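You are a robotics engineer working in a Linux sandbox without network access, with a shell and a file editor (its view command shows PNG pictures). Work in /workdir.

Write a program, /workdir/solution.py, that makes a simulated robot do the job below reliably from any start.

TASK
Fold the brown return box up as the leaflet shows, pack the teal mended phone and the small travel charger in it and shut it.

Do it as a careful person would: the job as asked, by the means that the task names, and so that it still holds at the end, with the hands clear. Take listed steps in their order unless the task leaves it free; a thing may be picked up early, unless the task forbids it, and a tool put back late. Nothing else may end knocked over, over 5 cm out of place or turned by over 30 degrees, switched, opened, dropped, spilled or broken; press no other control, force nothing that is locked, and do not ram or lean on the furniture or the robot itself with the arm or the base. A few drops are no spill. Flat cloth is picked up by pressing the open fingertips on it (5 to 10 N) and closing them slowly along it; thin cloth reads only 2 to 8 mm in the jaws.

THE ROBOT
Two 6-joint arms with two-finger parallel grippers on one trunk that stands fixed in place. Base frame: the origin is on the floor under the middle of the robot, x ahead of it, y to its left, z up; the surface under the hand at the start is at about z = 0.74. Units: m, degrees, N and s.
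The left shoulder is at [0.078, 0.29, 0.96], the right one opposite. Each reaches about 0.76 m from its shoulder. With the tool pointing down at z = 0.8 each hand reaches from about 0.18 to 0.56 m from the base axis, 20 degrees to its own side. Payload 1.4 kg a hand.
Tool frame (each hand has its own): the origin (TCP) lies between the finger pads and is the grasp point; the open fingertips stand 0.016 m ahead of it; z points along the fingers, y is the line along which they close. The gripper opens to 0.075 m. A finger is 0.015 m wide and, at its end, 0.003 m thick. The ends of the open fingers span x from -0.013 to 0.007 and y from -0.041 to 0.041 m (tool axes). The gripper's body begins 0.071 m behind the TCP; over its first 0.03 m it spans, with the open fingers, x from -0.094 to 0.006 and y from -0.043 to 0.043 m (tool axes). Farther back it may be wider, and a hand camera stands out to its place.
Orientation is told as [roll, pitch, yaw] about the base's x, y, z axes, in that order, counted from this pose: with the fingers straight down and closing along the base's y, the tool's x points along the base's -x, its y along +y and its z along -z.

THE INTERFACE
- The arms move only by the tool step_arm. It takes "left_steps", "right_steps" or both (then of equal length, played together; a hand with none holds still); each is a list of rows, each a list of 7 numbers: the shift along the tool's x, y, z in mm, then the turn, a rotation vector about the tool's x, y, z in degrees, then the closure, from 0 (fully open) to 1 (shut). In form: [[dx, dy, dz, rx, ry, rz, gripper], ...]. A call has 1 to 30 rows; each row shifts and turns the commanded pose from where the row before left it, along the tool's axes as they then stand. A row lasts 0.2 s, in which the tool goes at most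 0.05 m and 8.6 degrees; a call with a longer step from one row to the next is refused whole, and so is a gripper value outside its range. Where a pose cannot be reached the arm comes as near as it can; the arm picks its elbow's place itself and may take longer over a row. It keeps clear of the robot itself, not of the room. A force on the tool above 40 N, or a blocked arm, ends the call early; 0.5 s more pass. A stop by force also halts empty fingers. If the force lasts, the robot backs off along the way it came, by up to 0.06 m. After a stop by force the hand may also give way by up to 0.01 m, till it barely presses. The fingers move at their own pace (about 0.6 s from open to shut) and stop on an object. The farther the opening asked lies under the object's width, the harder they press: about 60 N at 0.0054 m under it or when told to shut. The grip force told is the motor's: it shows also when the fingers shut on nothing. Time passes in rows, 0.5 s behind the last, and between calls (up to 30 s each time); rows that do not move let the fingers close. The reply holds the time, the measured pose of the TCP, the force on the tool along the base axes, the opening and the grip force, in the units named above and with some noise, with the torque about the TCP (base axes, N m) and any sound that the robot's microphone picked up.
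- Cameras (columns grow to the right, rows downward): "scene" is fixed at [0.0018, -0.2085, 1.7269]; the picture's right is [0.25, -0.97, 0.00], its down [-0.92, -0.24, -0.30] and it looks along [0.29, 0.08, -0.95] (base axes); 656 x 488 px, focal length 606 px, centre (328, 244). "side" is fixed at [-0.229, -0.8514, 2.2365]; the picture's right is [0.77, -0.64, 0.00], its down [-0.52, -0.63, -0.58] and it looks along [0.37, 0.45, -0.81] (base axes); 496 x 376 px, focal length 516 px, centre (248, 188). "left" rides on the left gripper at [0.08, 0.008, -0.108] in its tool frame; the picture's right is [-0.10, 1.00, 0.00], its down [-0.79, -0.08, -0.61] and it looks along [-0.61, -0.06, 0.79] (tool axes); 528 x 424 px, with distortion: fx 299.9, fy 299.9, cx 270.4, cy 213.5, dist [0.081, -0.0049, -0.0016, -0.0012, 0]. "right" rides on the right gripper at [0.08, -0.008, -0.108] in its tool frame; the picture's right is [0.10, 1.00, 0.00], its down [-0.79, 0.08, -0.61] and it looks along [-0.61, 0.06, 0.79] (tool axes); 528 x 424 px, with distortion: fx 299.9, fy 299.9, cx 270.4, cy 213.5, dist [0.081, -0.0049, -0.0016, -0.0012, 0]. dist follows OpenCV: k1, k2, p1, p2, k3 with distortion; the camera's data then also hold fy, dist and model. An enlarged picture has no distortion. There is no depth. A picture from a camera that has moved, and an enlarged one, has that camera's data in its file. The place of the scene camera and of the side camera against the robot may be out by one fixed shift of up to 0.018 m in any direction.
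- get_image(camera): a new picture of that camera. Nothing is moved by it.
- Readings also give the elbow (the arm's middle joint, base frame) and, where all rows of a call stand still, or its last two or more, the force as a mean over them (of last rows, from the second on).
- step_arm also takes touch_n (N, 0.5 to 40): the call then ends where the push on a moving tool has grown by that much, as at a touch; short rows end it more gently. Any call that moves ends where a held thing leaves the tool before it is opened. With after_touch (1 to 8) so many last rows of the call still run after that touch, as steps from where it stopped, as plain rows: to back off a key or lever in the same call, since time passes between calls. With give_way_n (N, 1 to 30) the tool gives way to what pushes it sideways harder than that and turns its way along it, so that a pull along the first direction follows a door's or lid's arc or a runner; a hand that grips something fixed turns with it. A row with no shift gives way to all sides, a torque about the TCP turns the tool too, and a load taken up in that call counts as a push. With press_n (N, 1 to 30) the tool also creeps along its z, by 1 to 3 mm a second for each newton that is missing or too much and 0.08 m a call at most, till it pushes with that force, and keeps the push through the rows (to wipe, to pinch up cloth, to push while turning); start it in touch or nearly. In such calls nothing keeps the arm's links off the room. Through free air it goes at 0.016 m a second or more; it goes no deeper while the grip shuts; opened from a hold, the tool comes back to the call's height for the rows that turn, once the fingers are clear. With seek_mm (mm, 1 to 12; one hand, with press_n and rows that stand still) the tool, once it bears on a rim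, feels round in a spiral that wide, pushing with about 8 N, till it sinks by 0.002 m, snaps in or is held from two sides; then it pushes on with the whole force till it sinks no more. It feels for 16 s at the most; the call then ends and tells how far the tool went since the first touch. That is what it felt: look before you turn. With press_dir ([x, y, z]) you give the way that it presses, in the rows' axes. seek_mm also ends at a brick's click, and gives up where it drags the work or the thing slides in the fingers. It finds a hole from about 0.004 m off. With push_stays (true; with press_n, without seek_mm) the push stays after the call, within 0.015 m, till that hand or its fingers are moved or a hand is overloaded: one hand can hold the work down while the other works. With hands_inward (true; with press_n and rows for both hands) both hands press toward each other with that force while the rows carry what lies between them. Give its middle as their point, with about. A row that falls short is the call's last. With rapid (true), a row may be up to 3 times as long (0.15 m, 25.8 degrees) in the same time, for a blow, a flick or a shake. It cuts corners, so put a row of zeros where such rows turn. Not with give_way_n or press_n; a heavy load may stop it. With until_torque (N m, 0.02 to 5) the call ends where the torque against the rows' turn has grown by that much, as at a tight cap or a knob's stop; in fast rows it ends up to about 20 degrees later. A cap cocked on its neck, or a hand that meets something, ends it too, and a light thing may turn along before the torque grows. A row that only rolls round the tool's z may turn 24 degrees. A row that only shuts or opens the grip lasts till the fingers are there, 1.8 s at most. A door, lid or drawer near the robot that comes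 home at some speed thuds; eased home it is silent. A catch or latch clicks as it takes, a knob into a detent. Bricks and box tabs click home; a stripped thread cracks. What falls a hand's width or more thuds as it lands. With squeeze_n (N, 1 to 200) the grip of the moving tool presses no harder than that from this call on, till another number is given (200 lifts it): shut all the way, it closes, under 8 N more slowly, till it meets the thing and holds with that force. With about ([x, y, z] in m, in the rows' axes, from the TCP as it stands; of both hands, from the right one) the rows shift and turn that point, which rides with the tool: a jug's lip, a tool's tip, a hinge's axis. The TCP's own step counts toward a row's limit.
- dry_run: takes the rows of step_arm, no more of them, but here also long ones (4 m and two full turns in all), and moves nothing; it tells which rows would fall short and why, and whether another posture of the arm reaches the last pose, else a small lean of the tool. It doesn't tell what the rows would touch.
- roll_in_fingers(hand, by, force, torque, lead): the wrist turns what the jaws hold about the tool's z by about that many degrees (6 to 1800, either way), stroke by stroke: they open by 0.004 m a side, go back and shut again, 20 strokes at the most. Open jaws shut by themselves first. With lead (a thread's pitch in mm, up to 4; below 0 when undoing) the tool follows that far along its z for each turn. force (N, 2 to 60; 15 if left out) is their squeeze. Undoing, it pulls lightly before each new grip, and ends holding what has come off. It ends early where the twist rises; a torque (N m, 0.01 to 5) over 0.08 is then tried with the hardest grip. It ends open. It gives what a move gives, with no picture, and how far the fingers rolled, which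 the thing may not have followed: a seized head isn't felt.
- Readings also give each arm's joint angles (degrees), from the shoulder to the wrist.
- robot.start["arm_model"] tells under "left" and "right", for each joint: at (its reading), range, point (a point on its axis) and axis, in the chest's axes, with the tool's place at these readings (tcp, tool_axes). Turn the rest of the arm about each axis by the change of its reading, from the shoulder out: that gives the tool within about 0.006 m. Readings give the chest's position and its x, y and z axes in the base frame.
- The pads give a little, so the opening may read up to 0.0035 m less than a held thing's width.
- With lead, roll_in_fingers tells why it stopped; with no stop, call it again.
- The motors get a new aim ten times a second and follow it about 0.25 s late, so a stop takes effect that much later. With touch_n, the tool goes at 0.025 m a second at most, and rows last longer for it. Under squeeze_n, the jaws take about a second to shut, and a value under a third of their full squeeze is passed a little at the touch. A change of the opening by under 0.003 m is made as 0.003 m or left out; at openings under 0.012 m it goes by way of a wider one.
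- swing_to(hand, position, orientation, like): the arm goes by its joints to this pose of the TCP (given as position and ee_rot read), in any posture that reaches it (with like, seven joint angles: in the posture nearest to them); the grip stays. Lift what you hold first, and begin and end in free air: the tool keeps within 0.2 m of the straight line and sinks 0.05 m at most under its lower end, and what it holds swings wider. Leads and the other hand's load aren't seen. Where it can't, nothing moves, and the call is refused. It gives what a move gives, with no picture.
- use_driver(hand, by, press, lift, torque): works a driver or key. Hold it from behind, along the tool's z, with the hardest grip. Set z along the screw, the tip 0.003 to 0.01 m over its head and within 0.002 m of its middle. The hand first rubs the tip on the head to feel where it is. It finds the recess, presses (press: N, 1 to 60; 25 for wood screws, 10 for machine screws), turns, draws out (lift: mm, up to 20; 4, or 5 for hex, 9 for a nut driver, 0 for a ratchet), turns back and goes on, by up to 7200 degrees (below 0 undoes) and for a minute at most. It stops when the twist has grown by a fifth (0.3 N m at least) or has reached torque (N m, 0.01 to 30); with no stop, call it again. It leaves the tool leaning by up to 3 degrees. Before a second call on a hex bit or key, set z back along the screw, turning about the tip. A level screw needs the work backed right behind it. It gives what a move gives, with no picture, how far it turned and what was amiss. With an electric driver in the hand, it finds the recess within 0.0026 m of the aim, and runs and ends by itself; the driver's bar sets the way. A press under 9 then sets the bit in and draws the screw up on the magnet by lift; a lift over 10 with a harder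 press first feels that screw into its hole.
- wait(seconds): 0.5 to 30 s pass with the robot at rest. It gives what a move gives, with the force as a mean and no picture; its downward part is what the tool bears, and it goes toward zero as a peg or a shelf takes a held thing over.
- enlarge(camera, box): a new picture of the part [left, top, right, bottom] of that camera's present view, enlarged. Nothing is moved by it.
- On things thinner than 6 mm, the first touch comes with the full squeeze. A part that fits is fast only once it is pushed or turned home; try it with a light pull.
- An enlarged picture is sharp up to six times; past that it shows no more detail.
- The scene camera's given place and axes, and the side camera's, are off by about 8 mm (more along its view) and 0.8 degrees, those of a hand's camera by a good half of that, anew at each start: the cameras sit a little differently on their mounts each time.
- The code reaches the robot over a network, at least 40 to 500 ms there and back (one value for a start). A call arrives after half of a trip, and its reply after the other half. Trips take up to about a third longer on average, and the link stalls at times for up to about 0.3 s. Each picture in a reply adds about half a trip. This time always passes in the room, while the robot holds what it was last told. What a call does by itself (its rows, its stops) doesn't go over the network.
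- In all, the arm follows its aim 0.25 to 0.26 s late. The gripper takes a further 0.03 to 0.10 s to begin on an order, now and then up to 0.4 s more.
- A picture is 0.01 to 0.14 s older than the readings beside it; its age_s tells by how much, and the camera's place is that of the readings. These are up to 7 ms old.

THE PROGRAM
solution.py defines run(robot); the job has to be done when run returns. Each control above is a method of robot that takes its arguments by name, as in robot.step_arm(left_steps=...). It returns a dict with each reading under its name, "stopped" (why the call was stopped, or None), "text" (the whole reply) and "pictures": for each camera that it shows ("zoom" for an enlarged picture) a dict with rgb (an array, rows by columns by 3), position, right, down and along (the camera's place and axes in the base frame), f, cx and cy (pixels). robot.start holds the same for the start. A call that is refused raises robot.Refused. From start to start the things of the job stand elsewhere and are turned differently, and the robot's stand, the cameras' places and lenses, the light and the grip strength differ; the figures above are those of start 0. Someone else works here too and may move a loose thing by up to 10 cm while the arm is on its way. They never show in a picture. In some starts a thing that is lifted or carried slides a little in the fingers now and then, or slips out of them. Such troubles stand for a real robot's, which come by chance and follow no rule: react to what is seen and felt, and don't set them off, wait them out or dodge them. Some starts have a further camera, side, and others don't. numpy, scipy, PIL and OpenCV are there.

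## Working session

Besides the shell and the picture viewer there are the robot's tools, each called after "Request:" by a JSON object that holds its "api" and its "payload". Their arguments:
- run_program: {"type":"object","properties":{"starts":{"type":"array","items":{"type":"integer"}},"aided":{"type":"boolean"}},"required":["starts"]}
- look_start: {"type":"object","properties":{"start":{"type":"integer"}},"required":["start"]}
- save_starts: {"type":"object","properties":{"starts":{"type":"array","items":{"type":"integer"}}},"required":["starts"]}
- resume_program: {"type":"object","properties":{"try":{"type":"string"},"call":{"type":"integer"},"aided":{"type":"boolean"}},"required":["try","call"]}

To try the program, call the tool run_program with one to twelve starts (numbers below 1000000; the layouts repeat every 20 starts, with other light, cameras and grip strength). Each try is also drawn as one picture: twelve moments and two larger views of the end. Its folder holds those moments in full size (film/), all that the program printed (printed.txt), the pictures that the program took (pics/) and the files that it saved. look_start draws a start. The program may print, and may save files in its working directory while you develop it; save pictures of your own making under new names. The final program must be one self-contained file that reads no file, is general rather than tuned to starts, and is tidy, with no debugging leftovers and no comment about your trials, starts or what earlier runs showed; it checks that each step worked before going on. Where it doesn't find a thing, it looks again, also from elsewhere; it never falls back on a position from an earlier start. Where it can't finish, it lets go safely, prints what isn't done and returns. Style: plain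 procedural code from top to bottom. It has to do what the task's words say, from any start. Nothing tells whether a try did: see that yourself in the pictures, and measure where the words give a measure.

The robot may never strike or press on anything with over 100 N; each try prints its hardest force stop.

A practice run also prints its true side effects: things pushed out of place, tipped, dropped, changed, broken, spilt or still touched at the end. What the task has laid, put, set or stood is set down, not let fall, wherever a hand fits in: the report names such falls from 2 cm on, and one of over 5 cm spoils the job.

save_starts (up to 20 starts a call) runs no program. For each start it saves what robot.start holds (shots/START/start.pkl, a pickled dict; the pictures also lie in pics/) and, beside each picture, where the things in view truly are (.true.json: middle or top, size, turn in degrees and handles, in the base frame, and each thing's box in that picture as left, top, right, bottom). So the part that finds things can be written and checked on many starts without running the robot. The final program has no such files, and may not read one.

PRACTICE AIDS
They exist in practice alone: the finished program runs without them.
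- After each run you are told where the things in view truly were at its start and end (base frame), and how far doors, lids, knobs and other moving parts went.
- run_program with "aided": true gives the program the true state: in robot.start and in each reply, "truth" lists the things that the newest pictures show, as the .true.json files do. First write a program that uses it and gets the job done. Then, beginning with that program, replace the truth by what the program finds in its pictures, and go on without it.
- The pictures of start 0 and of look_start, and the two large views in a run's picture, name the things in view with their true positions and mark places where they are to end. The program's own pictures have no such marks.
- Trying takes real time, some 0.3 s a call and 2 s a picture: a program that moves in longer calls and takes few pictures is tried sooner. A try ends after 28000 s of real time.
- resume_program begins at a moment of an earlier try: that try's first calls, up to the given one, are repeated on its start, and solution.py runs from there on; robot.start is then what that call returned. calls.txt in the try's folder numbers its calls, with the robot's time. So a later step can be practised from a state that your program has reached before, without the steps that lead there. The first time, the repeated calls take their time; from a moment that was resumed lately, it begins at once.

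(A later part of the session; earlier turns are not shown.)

```bash
cd /workdir; cat mk.sh; wc -l src/*.py; cat src/a_core.py
```

```text
#!/bin/bash
cd /workdir/src; if [ $# = 0 ]; then set a_core.py b_see.py c_box.py c_fit.py d_move.py f_fold.py g_lid.py h_things.py dev.py e_cal.py i_run.py x.py; fi; cat "$@" > ../solution.py; python3 -m py_compile ../solution.py
   412 src/a_core.py
   375 src/b_see.py
    43 src/c_box.py
   156 src/c_fit.py
   250 src/d_move.py
   194 src/dev.py
    72 src/e_cal.py
   380 src/f_fold.py
    10 src/full.py
   138 src/g_lid.py
   144 src/h_things.py
    92 src/i_run.py
    10 src/x.py
  2276 total
import itertools
import re

import cv2
import numpy as np
from scipy.optimize import least_squares
from scipy.spatial.transform import Rotation

HANDS = ("left", "right")
DEG = np.pi / 180
UP = np.array([0.0, 0.0, 1.0])
BOARD_Z = 0.746          # the top of the work board; the calibration ties both arms to this plane
CARD = 0.0028            # thickness of the card

S = {}                   # all that the program has learnt so far


class GiveUp(Exception):
    """One try at a step has failed."""


class Unfinished(Exception):
    """The job cannot be finished."""


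# ---------------------------------------------------------------- poses

def rx(a):
    c, s = np.cos(a), np.sin(a)
    return np.array([[1, 0, 0], [0, c, -s], [0, s, c]])


def ry(a):
    c, s = np.cos(a), np.sin(a)
    return np.array([[c, 0, s], [0, 1, 0], [-s, 0, c]])


def rz(a):
    c, s = np.cos(a), np.sin(a)
    return np.array([[c, -s, 0], [s, c, 0], [0, 0, 1]])


def rot(v):
    return cv2.Rodrigues(np.asarray(v, float))[0]


def rotvec(R):
    return Rotation.from_matrix(R).as_rotvec()


def frame(R=np.eye(3), p=(0, 0, 0)):
    T = np.eye(4)
    T[:3, :3] = R
    T[:3, 3] = p
    return T


def inv(T):
    return frame(T[:3, :3].T, -T[:3, :3].T @ T[:3, 3])


def nudge(x):
    return frame(rot(x[3:]), x[:3])


def carry(T, X):
    return np.asarray(X) @ T[:3, :3].T + T[:3, 3]


def shifted(T, d):
    return frame(T[:3, :3], T[:3, 3] + d)


def unit(v):
    return np.asarray(v, float) / np.linalg.norm(v)


def norm(v):
    return float(np.linalg.norm(v))


def wrap(a):
    return (a + np.pi) % (2 * np.pi) - np.pi


def yaw_of(T):
    return np.arctan2(T[1, 0], T[0, 0])


def between(A, B, t):
    return frame(A[:3, :3] @ rot(t * rotvec(A[:3, :3].T @ B[:3, :3])), A[:3, 3] + t * (B[:3, 3] - A[:3, 3]))


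def tool(fingers, camera_side):
    """Tool axes with the fingers along one direction and the hand camera toward another."""
    z = unit(fingers)
    x = unit(np.asarray(camera_side, float) - z * (z @ camera_side))
    return np.stack([x, np.cross(z, x), z], 1)


def toward(heading):
    return np.array([np.cos(heading * DEG), np.sin(heading * DEG), 0.0])


def leaning(heading, tilt, camera_heading):
    """Tool axes of a hand whose top leans toward one heading and whose camera stands toward another (degrees)."""
    return rot(np.cross(UP, toward(heading)) * tilt * DEG) @ tool(-UP, toward(camera_heading))


# ---------------------------------------------------------------- the arms

ARM_FOOT = {"left": np.array([0.06, 0.3, 0.96]), "right": np.array([0.06, -0.3, 0.96])}
SHOULDER, UPPER_ARM, FOREARM, FOREARM_BEND, WRIST = 0.02, 0.264, 0.2522, 13.76 * DEG, 0.074
TCP = np.array([0.044, 0, 0.1663])                       # from the wrist's middle, tool axes
TIP = frame(p=(0, 0, 0.016))                             # the fingertips, from the TCP
POINT_DOWN = np.diag([-1.0, 1.0, -1.0])
LOWEST = np.array([-120, -30, 22, -86, -84, -115]) * DEG
HIGHEST = np.array([120, 110, 165, 86, 84, 115]) * DEG
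STIFFNESS = np.array([80, 80, 80, 10, 10, 10.0])         # N m / rad
FRICTION = np.array([0.31, 0.3, 0.5, 0.51, 0.58, 0.6]) * DEG             # how far a joint trails its aim,
FRICTION_BY_LOAD = np.array([0, 0.083, 0.043, 0.32, 0.75, 0]) * DEG      # and how much farther for each N m of weight
WEIGHTS = np.array([14.7, 9.8, 4.9, 8.8])                # N, at the elbow, the wrist's two joints and the hand
FARTHEST_AIM = 0.135                                     # an arm that stays farther from its aim counts as blocked
BACKLASH = np.array([0.18, 0.07, 0.05, 0.0, 0.07, 0.1]) * DEG


def links(hand, q):
    """Shoulder, elbow, the wrist's two joints and the TCP's pose at the joint angles q."""
    A = rz(q[0])
    shoulder = ARM_FOOT[hand] + A[:, 0] * SHOULDER
    elbow = shoulder + A @ ry(q[1])[:, 2] * UPPER_ARM
    pitch = elbow + A @ ry(q[1] + q[2] - FOREARM_BEND)[:, 2] * FOREARM
    B = A @ ry(q[1] + q[2] + q[3])
    wrist = pitch + B[:, 2] * WRIST
    R = B @ rx(q[4]) @ rz(q[5])
    return shoulder, elbow, pitch, wrist, frame(R, wrist + R @ TCP)


def forward(hand, q):
    return links(hand, q)[4]


def inverse(hand, T):
    W = T[:3, 3] - T[:3, :3] @ TCP - ARM_FOOT[hand]
    turn = np.arctan2(W[1], W[0])
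    W, R = rz(-turn) @ W, rz(-turn) @ T[:3, :3]
    pitch = np.arctan2(R[0, 2], R[2, 2]) % (2 * np.pi)
    M = ry(-pitch) @ R
    x, z = W[0] - SHOULDER - WRIST * np.sin(pitch), W[2] - WRIST * np.cos(pitch)
    bend = np.arccos(np.clip((x * x + z * z - UPPER_ARM ** 2 - FOREARM ** 2) / (2 * UPPER_ARM * FOREARM), -1, 1))
    lift = np.arctan2(x, z) - np.arctan2(FOREARM * np.sin(bend), UPPER_ARM + FOREARM * np.cos(bend))
    bend += FOREARM_BEND
    return np.array([turn, lift, bend, pitch - lift - bend, np.arctan2(-M[1, 2], M[2, 2]), np.arctan2(-M[0, 1], M[0, 0])])


def foot_error(hand, fix):
    foot = frame(p=ARM_FOOT[hand])
    return foot @ nudge(fix[6:12]) @ inv(foot)


def true_tip(hand, q, side=0.0, fix=None):
    """Where the fingertips truly are at these motor angles; side tells where each joint sits in its play."""
    fix = S[hand]["fix"] if fix is None else fix
    return foot_error(hand, fix) @ forward(hand, q + fix[:6] - BACKLASH * side) @ TIP


def joints_for(hand, T):
    fix = S[hand]["fix"]
    return inverse(hand, inv(foot_error(hand, fix)) @ T @ inv(TIP)) - fix[:6]


def joints_in_range(hand, T):
    """Joint angles for this pose; where the arm is too short or the wrist too bent, the hand tilts about its fingertips."""
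    q = joints_for(hand, T)
    axis = rz(q[0])[:, 1]
    for tilt in np.arange(0.5, 40, 0.5):
        if q[2] > LOWEST[2] - DEG and q[3] < HIGHEST[3] + DEG:
            break
        q = joints_for(hand, frame(rot(-axis * tilt * DEG) @ T[:3, :3], T[:3, 3]))
    return np.clip(q, LOWEST - DEG, HIGHEST + DEG)


def camera_room(T):
    """How far the hand camera stays from the robot's shelf at this pose."""
    x, _, z = carry(T, (0.08, 0, -0.124))
    return max(x - 0.19, z - 0.9)


def joint_slack(hand, T):
    """How far, in degrees, the nearest joint stays from its end at this pose."""
    q = joints_for(hand, T)
    return min((q - LOWEST).min(), (HIGHEST - q).min()) / DEG


def slack(hand, T):
    """The joints' slack, or less where the camera has little room; 2 mm of that count as a degree."""
    return min(joint_slack(hand, T), camera_room(T) / 0.002)


def play_side(hand):
    return np.tanh((S[hand]["aim"] - S[hand]["q"]) / (0.2 * DEG))


def tip(hand):
    return true_tip(hand, S[hand]["q"], play_side(hand))


def give(hand, q, force, point=None):
    """How far the soft joints give when the hand pushes with this force at this point (the fingertips if None)."""
    T = true_tip(hand, q)
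    own = np.zeros(3) if point is None else carry(inv(T), point)
    return np.array([carry(true_tip(hand, q + e * 1e-5), own) - carry(T, own) for e in np.eye(6)]) @ force / 1e-5 / STIFFNESS


def friction(hand, q):
    def energy(q):
        _, elbow, pitch, wrist, T = links(hand, q)
        return WEIGHTS @ (elbow[2], pitch[2], wrist[2], carry(T, (-0.04, 0, -0.1))[2])

    return FRICTION + FRICTION_BY_LOAD * np.abs(np.array([energy(q + e * 1e-4) for e in np.eye(6)]) - energy(q)) / 1e-4


def read_pose(reply, hand):
    R = Rotation.from_euler("xyz", reply[hand + "_ee_rot"], degrees=True).as_matrix() @ POINT_DOWN
    return frame(R, reply[hand + "_position"])


def note(reply):
    S["reply"] = reply
    S["clicks"] = S.get("clicks", 0) + "".join(re.findall(r"heard:.*", reply["text"])).count("click")
    for hand in HANDS:
        S[hand]["q"] = inverse(hand, read_pose(reply, hand))
        S[hand]["width"] = reply[hand + "_width"]


def swing(hand, T):
    """A free move to an absolute pose, after which the arm's aim is known exactly."""
    q = joints_for(hand, T)
    pose = forward(hand, q)
    angles = Rotation.from_matrix(pose[:3, :3] @ POINT_DOWN).as_euler("xyz", degrees=True)
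    note(S["robot"].swing_to(hand=hand, position=pose[:3, 3].tolist(), orientation=angles.tolist()))
    S[hand].update(aim=q, goal=T, astray=False, load=np.zeros(6))


def rows_between(hand, a, b, parts, grip):
    poses = [forward(hand, q) for q in np.linspace(a, b, parts + 1)]
    steps = [inv(A) @ B for A, B in zip(poses, poses[1:])]
    return [[*(D[:3, 3] * 1000).tolist(), *(rotvec(D[:3, :3]) / DEG).tolist(), float(grip)] for D in steps]


def short_rows(text):
    """The numbers of the rows that a reply names as out of reach."""
    return [int(n) for rows in re.findall(r"(?:fall short|as far as the arm can): row ([\d, ]+)", text) for n in rows.split(",")]


def send(aims, grips=None, **options):
    """Play lists of joint aims, one row each, or more where a row would be too long."""
    count = max(len(a) for a in aims.values())
    done = 0
    while done < count:
        rows, owner = {hand: [] for hand in aims}, []
        for i in range(done, count):
            ends = {hand: np.clip(a[min(i, len(a) - 1)], LOWEST - DEG, HIGHEST + DEG) for hand, a in aims.items()}
            steps = [inv(forward(hand, S[hand]["aim"])) @ forward(hand, q) for hand, q in ends.items()]
            parts = int(max(max(norm(D[:3, 3]) / 0.045, norm(rotvec(D[:3, :3])) / (7.8 * DEG)) for D in steps)) + 1
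            if owner and len(owner) + parts > 30:
                break
            for hand, q in ends.items():
                if grips and hand in grips:
                    S[hand]["grip"] = grips[hand][min(i, len(grips[hand]) - 1)]
                rows[hand] += rows_between(hand, S[hand]["aim"], q, parts, S[hand]["grip"])
                S[hand]["aim"] = q
            owner += [i] * parts
        was = {h: S[h]["q"] for h in HANDS}
        reply = S["robot"].step_arm(**{hand + "_steps": r for hand, r in rows.items()}, **options)
        note(reply); log(aims, was)
        done = owner[-1] + 1
        if reply["stopped"]:
            if not S.get("quiet"): print("STOP", where(), reply["stopped"][11:70])
            others = {hand: [S[hand]["aim"]] * 3 for hand in HANDS if hand not in aims and S[hand]["load"].any()}
            for hand in HANDS:
                S[hand].update(aim=S[hand]["q"], astray=True)
            if "left the tool" not in reply["stopped"]:
                for hand in HANDS:
                    S[hand]["load"] = np.zeros(6)
                raise GiveUp(reply["stopped"])
            if others:
                send(others)
            done = owner[min(int(re.search(r"row (\d+)", reply["stopped"])[1]), len(owner)) - 1]
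        elif short_rows(reply["text"]):
            print("SHORT", where(), [l[:5] + re.sub("the arm would|short by| degrees", "", l[58:]) for l in reply["text"].splitlines() if "reach" in l])
            for hand in aims:
                S[hand].update(aim=S[hand]["q"] + S[hand]["load"], astray=True)
            if max(map(float, re.findall(r"short by ([\d.]+) m", reply["text"])), default=1) > 0.012:
                raise GiveUp("a hand could not get to its place")


def aims_along(hand, poses, pushes=None):
    """Joint aims that lead the soft, rubbing joints through these poses; pushes lists (force, point) pairs for each."""
    arm = S[hand]
    side = np.clip((arm["aim"] - arm["q"] - arm["load"]) / friction(hand, arm["q"]), -1, 1)
    last, aims = arm["q"], []
    for i, T in enumerate(poses):
        q = joints_in_range(hand, T)
        arm["load"] = sum((give(hand, q, *p) for p in (pushes[i] if pushes else ())), np.zeros(6))
        side = np.clip(side + (q - last) / (0.12 * DEG), -1, 1)
        lead = (friction(hand, q) + BACKLASH) * side
        while norm((forward(hand, q + lead + arm["load"]) - forward(hand, q))[:3, 3]) > FARTHEST_AIM:
            arm["load"] = 0.97 * arm["load"]
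        aims.append(q + lead + arm["load"])
        last = q
    arm["goal"] = poses[-1]
    return aims


def line(A, B, pace=0.02):
    turn = norm(rotvec(A[:3, :3].T @ B[:3, :3]))
    n = int(max(norm(B[:3, 3] - A[:3, 3]) / pace, turn / (7 * DEG))) + 1
    return [between(A, B, (i + 1) / n) for i in range(n)]


def route(hand, stations, pace=0.02):
    poses, last = [], tip(hand)
    for T in stations:
        poses += line(last, T, pace)
        last = T
    return poses


def follow(hand, poses, pushes=None, grip=None, rest=0, **options):
    aims = aims_along(hand, poses, pushes)
    send({hand: aims + aims[-1:] * rest}, None if grip is None else {hand: np.atleast_1d(grip)}, **options)


def track(hand, poses, pushes, piece=3, most=7.0, grips=None, behind=1.0):
    """Follow a path against a load: after every few rows, what the joints lag behind is added to their aims.
    Where the fingertips are farther behind than is allowed, the path waits for them."""
    arm = S[hand]
    aims, extra = aims_along(hand, poses, pushes), np.zeros(6)
    limit = np.abs([give(hand, arm["q"], most * e) for e in np.eye(3)]).max(0) + 0.5 * DEG
    for i in range(0, len(poses), piece):
        part = aims[i:i + piece]
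        T = poses[i + len(part) - 1]
        for gain in (0.7, 1, 1, 1, 1):
            send({hand: [a + extra for a in part]}, None if grips is None else {hand: grips[i:i + piece][-len(part):]})
            extra = np.clip(extra + gain * (joints_in_range(hand, T) + BACKLASH * play_side(hand) - arm["q"]), -limit, limit)
            if S.get("trace") == "polar" and "H" in S: polar(hand, S["H"], str(np.int32(np.round((tip(hand) - T)[:3, 3] @ S["H"][:3, :3] * 1000))))
            elif S.get("trace") in HANDS: trace(hand, T)
            if norm((T - tip(hand))[:3, 3]) < behind:
                break
            part = part[-1:]
    arm["load"] = arm["load"] + extra


def ease_off(hand, poses):
    """Follow these poses while the push that the hand has built up fades away."""
    load = S[hand]["load"]
    aims = aims_along(hand, poses)
    send({hand: [a + load * share for a, share in zip(aims, np.linspace(1, 0, len(aims) + 1)[1:])]})


def settle(hand, T=None, within=0.0012):
    """Correct the aim until the fingertips rest at T."""
    arm = S[hand]
    T = arm["goal"] = arm["goal"] if T is None else T
    for allowed in (0.035, 0.016, 0.012):
        if norm(tip(hand)[:3, 3] - T[:3, 3]) < within:
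            return True
        if norm(tip(hand)[:3, 3] - T[:3, 3]) > allowed:
            peek("blocked", hand); print("off", where(), (tip(hand) - T)[:3, 3] * 1000, arm["q"] / DEG, (arm["aim"] - arm["q"]) / DEG, (joints_for(hand, T) - arm["q"]) / DEG, allowed)
            raise GiveUp(f"something is in the way of the {hand} hand")
        error = joints_in_range(hand, T) + BACKLASH * play_side(hand) - arm["q"]
        lead = (arm["aim"] - arm["q"] - arm["load"]) * np.sign(error)
        lead = np.sign(error) * np.maximum(lead, 0.75 * friction(hand, arm["q"]))
        off = np.abs(error) > np.array([0.06, 0.07, 0.08, 0.15, 0.15, 0.5]) * DEG
        rest = 0.5 * (arm["aim"] - arm["q"] - arm["load"])
        send({hand: [arm["q"] + arm["load"] + np.where(off, lead + error, rest)]})
    return norm(tip(hand)[:3, 3] - T[:3, 3]) < within


def go(hand, *stations, pace=0.03, grip=None, within=None):
    follow(hand, route(hand, stations, pace), grip=grip, rest=3 if within else 0)
    if within:
        settle(hand, within=within)


def push(hand, force, rows=3):
    """Push with the fingertips from where they are."""
    arm = S[hand]
    load = give(hand, arm["q"], force)
    aim = arm["q"] + load + friction(hand, arm["q"]) * np.clip(load / (0.5 * DEG), -1, 1)
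    arm["load"] = load
    send({hand: list(np.linspace(arm["aim"], aim, rows + 1)[1:])})


def closure(width):
    return float(np.clip(1 - width / 0.075, 0, 1))


def set_grip(hand, closure, rows=3, **options):
    send({hand: [S[hand]["aim"]] * rows}, {hand: [closure]}, **options)


def begin(robot):
    S.clear()
    S["robot"] = robot
    for hand in HANDS:
        S[hand] = dict(fix=FIX_GUESS.copy(), grip=0.0, load=np.zeros(6), astray=True, views=[], apexes=[])
    note(robot.start)
    for hand in HANDS:
        S[hand]["aim"] = S[hand]["q"]
        S[hand]["mount"] = inv(read_pose(robot.start, hand) @ TIP) @ camera_frame(robot.start["pictures"][hand])
```

```bash
cd /workdir; cat src/d_move.py
```

```text
# ---------------------------------------------------------------- ways of touching

def finger_corners(depth):
    """Corners of the shut fingers, from their end back to this depth (m)."""
    return np.vstack([corners((-6 - 0.9 * d, 6), (-2.3 - 0.18 * d, 2.3 + 0.18 * d), (-d,)) for d in (0, depth * 1000)])


def touching(R, point, way, depth=0.0):
    """The pose in which the shut fingers, coming along this way, just reach the plane through the point."""
    return frame(R, point - way * ((finger_corners(depth) @ R.T @ way).max() - 0.0007))


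def drawn_back(T, distance):
    return T @ frame(p=(0, 0, -distance))


def least_slack(hand, poses):
    return min(slack(hand, T) for T in poses)


def is_clear(hand, poses):
    """Whether the arm can take these poses without meeting the robot's body or the other arm."""
    keys = [poses[i] for i in np.unique(np.linspace(0, len(poses) - 1, 14).astype(int))]
    way = list(np.linspace(S[hand]["aim"], joints_in_range(hand, above(keys[0], 0.16)), 7)) + [joints_for(hand, T) for T in keys]
    rows = [rows_between(hand, a, b, 1, S[hand]["grip"])[0] for a, b in zip(way, way[1:])]
    text = S["robot"].dry_run(**{hand + "_steps": rows})["text"]
    if max(short_rows(text), default=0) > 6 and not S.get("quiet"): print("[" + re.findall(r"fall short.*?: (.*?);", text)[0][-14:] + "]", end=" ")
    return max(short_rows(text), default=0) <= 6


def first_clear(hand, plans, enough, least):
    """The first of these lists of poses that keeps the joints well off their ends, else the one that comes nearest."""
    rated = sorted(((min(least_slack(hand, poses), enough), poses) for poses in plans), key=lambda pair: -pair[0])
    return next((poses for margin, poses in rated if margin > least and is_clear(hand, poses)), None)


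def best_of(hand, plans, enough=6):
    poses = first_clear(hand, plans, enough, -1)
    if poses is None:
        raise GiveUp(f"the {hand} hand cannot reach its work")
    return poses


def travel(hand, *stations, grip=None):
    """Go through free air; the wrist turns joint by joint, so that it stays within its range."""
    poses, last = [], tip(hand)
    for T in stations:
        a, b = joints_in_range(hand, last), joints_in_range(hand, T)
        n = int(max(np.abs(b - a).max() / (7 * DEG), norm(T[:3, 3] - last[:3, 3]) / 0.035)) + 1
        for t in np.arange(1, n + 1) / n:
            P = true_tip(hand, a + t * (b - a))
            poses.append(shifted(P, UP * max(0, last[2, 3] + t * (T[2, 3] - last[2, 3]) - P[2, 3])))
        last = T
    follow(hand, poses, grip=grip)


def above(T, height):
    return shifted(T, UP * max(0, BOARD_Z + height - T[2, 3]))


def come_to(hand, T, grip, height=0.09, within=0.0015):
    """Rise, cross over and come down on T."""
    go(hand, above(tip(hand), height))
    travel(hand, above(T, height), grip=grip)
    go(hand, T, pace=0.02, within=within)


def withdraw(hand, grip=None):
    go(hand, above(tip(hand), 0.16))
    travel(hand, park(hand), grip=grip)
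    swing(hand, park(hand))


def pin(hand, point, leans, force=18, brace=(0, 0, 0)):
    """Hold the card down at this point with the shut fingers, braced against a sideways push that is to come."""
    poses = best_of(hand, ([shifted(touching(R, point, -UP), UP * z) for z in (0.008, 0, 0.07)] for R in leans))
    come_to(hand, poses[0], 1.0, 0.07, 0.002)
    forces = np.r_[0, 0, 0, np.linspace(2, force, 6)]
    way = [between(poses[0], poses[1], min(1, (i + 1) / 3)) for i in range(len(forces))]
    follow(hand, way, [[(np.multiply(brace, f / force) - UP * f, None)] for f in forces], rest=2)


def unpin(hand, away=UP * 0.02):
    T = tip(hand)
    ease_off(hand, [shifted(T, UP * z) for z in (0.001, 0.001, 0.002, 0.003)])
    go(hand, shifted(T, away), pace=0.01)


def turn_by_force(hand, poses, pushes, more, most, drift=lambda: np.zeros(3)):
    """Turn a panel with pushes that grow till the crease yields; the path waits for the fingertip.
    Each push is a force and its point; drift tells how far the card has crept. Returns by how much the pushes were raised."""
    points = np.array([point for (_, point), in pushes])
    own, reached = carry(inv(poses[0]), points[0]), -1
    while more <= most:
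        crept = drift()
        i = np.linalg.norm(points + crept - carry(tip(hand), own), axis=1).argmin()
        if S.get("trace") in HANDS: print(i, round(more, 1), end=" "); trace(hand, poses[i])
        if S.get("trace") == "polar": polar(hand, S["H"], f"{i} {more:.1f} " + str(np.int32(np.round(((tip(hand) - poses[i])[:3, 3] - crept) @ S["H"][:3, :3] * 1000))) + str(np.int32(np.round(crept @ S["H"][:3, :2] * 1000))))
        if i == len(poses) - 1:
            print("f", round(more, 1), end=" ")
            return more
        more, reached = more + 0.7 * (i <= reached), max(i, reached)
        ahead = np.minimum([i + 1, i + 2], len(poses) - 1)
        T = shifted(poses[ahead[1]], crept)
        follow(hand, [between(tip(hand), T, 0.5), T], [[(force + unit(force) * more, point + crept) for force, point in pushes[k]] for k in ahead])
    raise GiveUp("a crease does not yield")


def arc(H, R, angles, radii, along=0.0, depth=0.0):
    """Poses of the shut fingers against a panel's outer face as it turns about the crease H, and the face's normals."""
    poses, normals = [], []
    for angle, radius in zip(angles, np.broadcast_to(radii, len(angles))):
        P = H @ frame(ry(-angle * DEG))
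        poses.append(touching(R, carry(P, (radius, along, -CARD / 2)), P[:3, 2], depth))
        normals.append(P[:3, 2])
    return poses, normals


def panel_way(H, R, length, peak, righting, along=0.0):
    """Poses and pushes that turn a panel of this length up to the peak. The hand begins with the axes R and rights itself
    as the panel rises, so that the panel's edge rides on the fingers for as long as it can."""
    poses, pushes = [], []
    for angle in np.linspace(28, peak, int((peak - 28) / 5)):
        turn = np.clip(angle - 30, 0, righting)
        radius = length - np.interp(angle - righting, (35, 90), (0.016, 0.012))
        (T,), _ = arc(H, rot(-H[:3, 1] * turn * DEG) @ R, [angle], radius, along, length - radius)
        force = np.interp(angle, (28, 55, 150), (0.01, 0.095, 0.11)) / np.interp(angle - turn, (45, 60), (length, radius))
        poses.append(T)
        pushes.append([(H[:3, :3] @ ry(-(angle + 5) * DEG) @ UP * force, T[:3, 3])])
    return poses, pushes


def fold_panel(hand, name, H, R, length, peak, along=0.0):
    """Fold a panel whose edge lies on this hand's shut fingers, while the other hand pins the card beside it.
    A first stroke breaks the crease; the second goes far past the mark, since the card springs back."""
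    pinned = tip(other(hand))
    S["H"] = H

    def drift():
        return H[:3, 0] * ((tip(other(hand)) - pinned)[:3, 3] @ H[:3, 0])

    if S["angles"][name] < 33:
        first = carry(inv(H), tip(hand)[:3, 3])[0]
        angles = np.arange(8, 66, 5)
        poses, normals = arc(H, R, angles, np.interp(angles, (8, 50), (first, length - 0.012)), along)
        turn_by_force(hand, poses, [[(3.5 * unit(n - H[:3, 0] * np.interp(a, (20, 60), (0.3, 0))), T[:3, 3])] for a, n, T in zip(angles, normals, poses)], 0, 8, drift)
        peek("broken", hand)
        ease_off(hand, line(tip(hand), drawn_back(tip(hand), 0.04), 0.006))
        go(hand, shifted(tip(hand), H[:3, 0] * 0.025), drawn_back(panel_way(H, R, length, peak, 0, along)[0][0], 0.03), pace=0.012)
    for righting in (58, 50, 42, 28, 14, 0):
        poses, pushes = panel_way(H, R, length, peak, righting, along)
        if least_slack(hand, poses) > 3 and is_clear(hand, [shifted(T, -H[:3, 0] * 0.02) for T in poses]):
            break
    go(hand, shifted(poses[0], drift()), pace=0.01, within=0.003)
    print("r", righting, end=" ")
    expect({name: 0.53 * peak}, (name,))
    turn_by_force(hand, poses, pushes, 0, 7, drift)
    print("c", round(drift() @ H[:3, 0] * 1000), end=" ")
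    peek("peak", hand)
    T = frame(poses[-1][:3, :3], carry(H, (0, along, length + 0.008)) + drift())
    ease_off(hand, line(tip(hand), T, 0.004))
    go(hand, shifted(T, UP * 0.02 + H[:3, 0] * 0.03), pace=0.01)


def leans_of(hand, way, tilts):
    """Tool axes that lean toward this heading with the fingers closing that way, or turned a little from it."""
    return [leaning(way + off, tilt, way + off + (90 if hand == "left" else -90))
            for tilt in tilts for off in (0, -15, 15, -28)]


def clear_hands():
    """Take the load off both hands, let go of the box and park them; the hand that pins it goes last."""
    busy = [hand for hand in HANDS if S[hand]["astray"] or norm((tip(hand) - park(hand))[:3, 3]) > 0.03]
    busy.sort(key=lambda hand: norm(S[hand]["load"]))
    letting_go = (lambda hand: ease_off(hand, [tip(hand)] * 2),
                  lambda hand: set_grip(hand, closure(max(S[hand]["width"] + 0.014, 0.055) * (S[hand]["width"] > 0.001)), squeeze_n=200),
                  lambda hand: go(hand, drawn_back(tip(hand), 0.075), pace=0.012),
                  lambda hand: go(hand, shifted(above(tip(hand), 0.12), (max(0, 0.03 - camera_room(tip(hand))), 0, 0)), pace=0.015))
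    parking = (withdraw, lambda hand: swing(hand, park(hand)))
    for hand, step in [*itertools.product(busy, letting_go), *itertools.product(busy, parking)]:
        try:
            step(hand)
        except (GiveUp, S["robot"].Refused):
            continue


def expect(angles, *groups):
    """Note the angles that a step should leave behind, and which creases have to be searched for afterwards."""
    S["angles"].update(angles)
    S["touched"] += groups or [(name,) for name in angles]


def look_at_box(states, margin):
    X = np.vstack([slab_corners(panel_moves(state)).reshape(-1, 3) for state in states])
    return read_card(look_closely(np.vstack([X + d for d in corners((-margin, margin), (-margin, margin), (0,))])))


def look_from_above(state, hand):
    middle = slab_corners(panel_moves(state)).mean((0, 1))
    way = heading(middle - ARM_FOOT[hand])
    views = [viewpoint(hand, middle, leaning(way + 180, tilt, way + 180), 0.34) for tilt in (0, 10, 20, 30, 40)]
    T = max(views, key=lambda T: min(slack(hand, T), 8))
    travel(hand, T, grip=0.0)
    follow(hand, [T] * 2)
    picture = read_card(look(hand))
    withdraw(hand)
    return picture


def observe(before):
    """Find the box as the last step should have left it, or as it was before; look farther and from elsewhere if need be."""
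    guesses, helpers = [box_state(), before], []
    for margin, hand in ((25, None), (150, None), (25, "left"), (150, None), (25, "right")):
        picture = look_at_box(guesses, margin)
        if hand and (helpers or outline_match(picture, guesses[0])[0] < 0.9 or outline_match(picture, guesses[0])[1] < 0.7):
            helpers = [look_from_above(guesses[0], hand)]
        turns = range(-24, 25, 3) if margin < 100 else range(-180, 180, 5)
        pictures = [picture] + helpers * (margin < 100)
        states = [fit_state(pictures, shift_roughly(picture, guess, turns), S["touched"]) for guess in guesses]
        state = max(states, key=lambda state: agreement(pictures, state) + 40 * (state is states[0]))
        match, seen = outline_match(picture, state)
        report(pictures, state, match, seen)
        if margin < 100 and match > 0.87 and (seen > 0.7 or helpers):
            S["box"] = lying(state["x"] / 1000, state["y"] / 1000, state["yaw"] * DEG)
            S["angles"], S["touched"] = {name: state[name] for name in CREASES}, []
            return
        guesses = [{**guess, "x": state["x"], "y": state["y"], "yaw": state["yaw"]} for guess in [state] + guesses[:1]]
        if margin > 100:
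            S["touched"] += [(name,) for name in CREASES if name not in S["caught"] and (name,) not in S["touched"]]
    raise Unfinished("the box is not to be made out")


def until(what, done, step, tries=3):
    """Do a step and look at the outcome, again where it has not worked."""
    for _ in range(tries):
        if done():
            return
        S["before"] = box_state()
        try:
            step()
        except GiveUp as trouble:
            print(f"Could not {what} this time: {trouble}")
            clear_hands()
        S["what"] = what
        observe(S["before"])
        ckpt(str(S["robot"].n))
    if not done():
        raise Unfinished(f"could not {what}")
```

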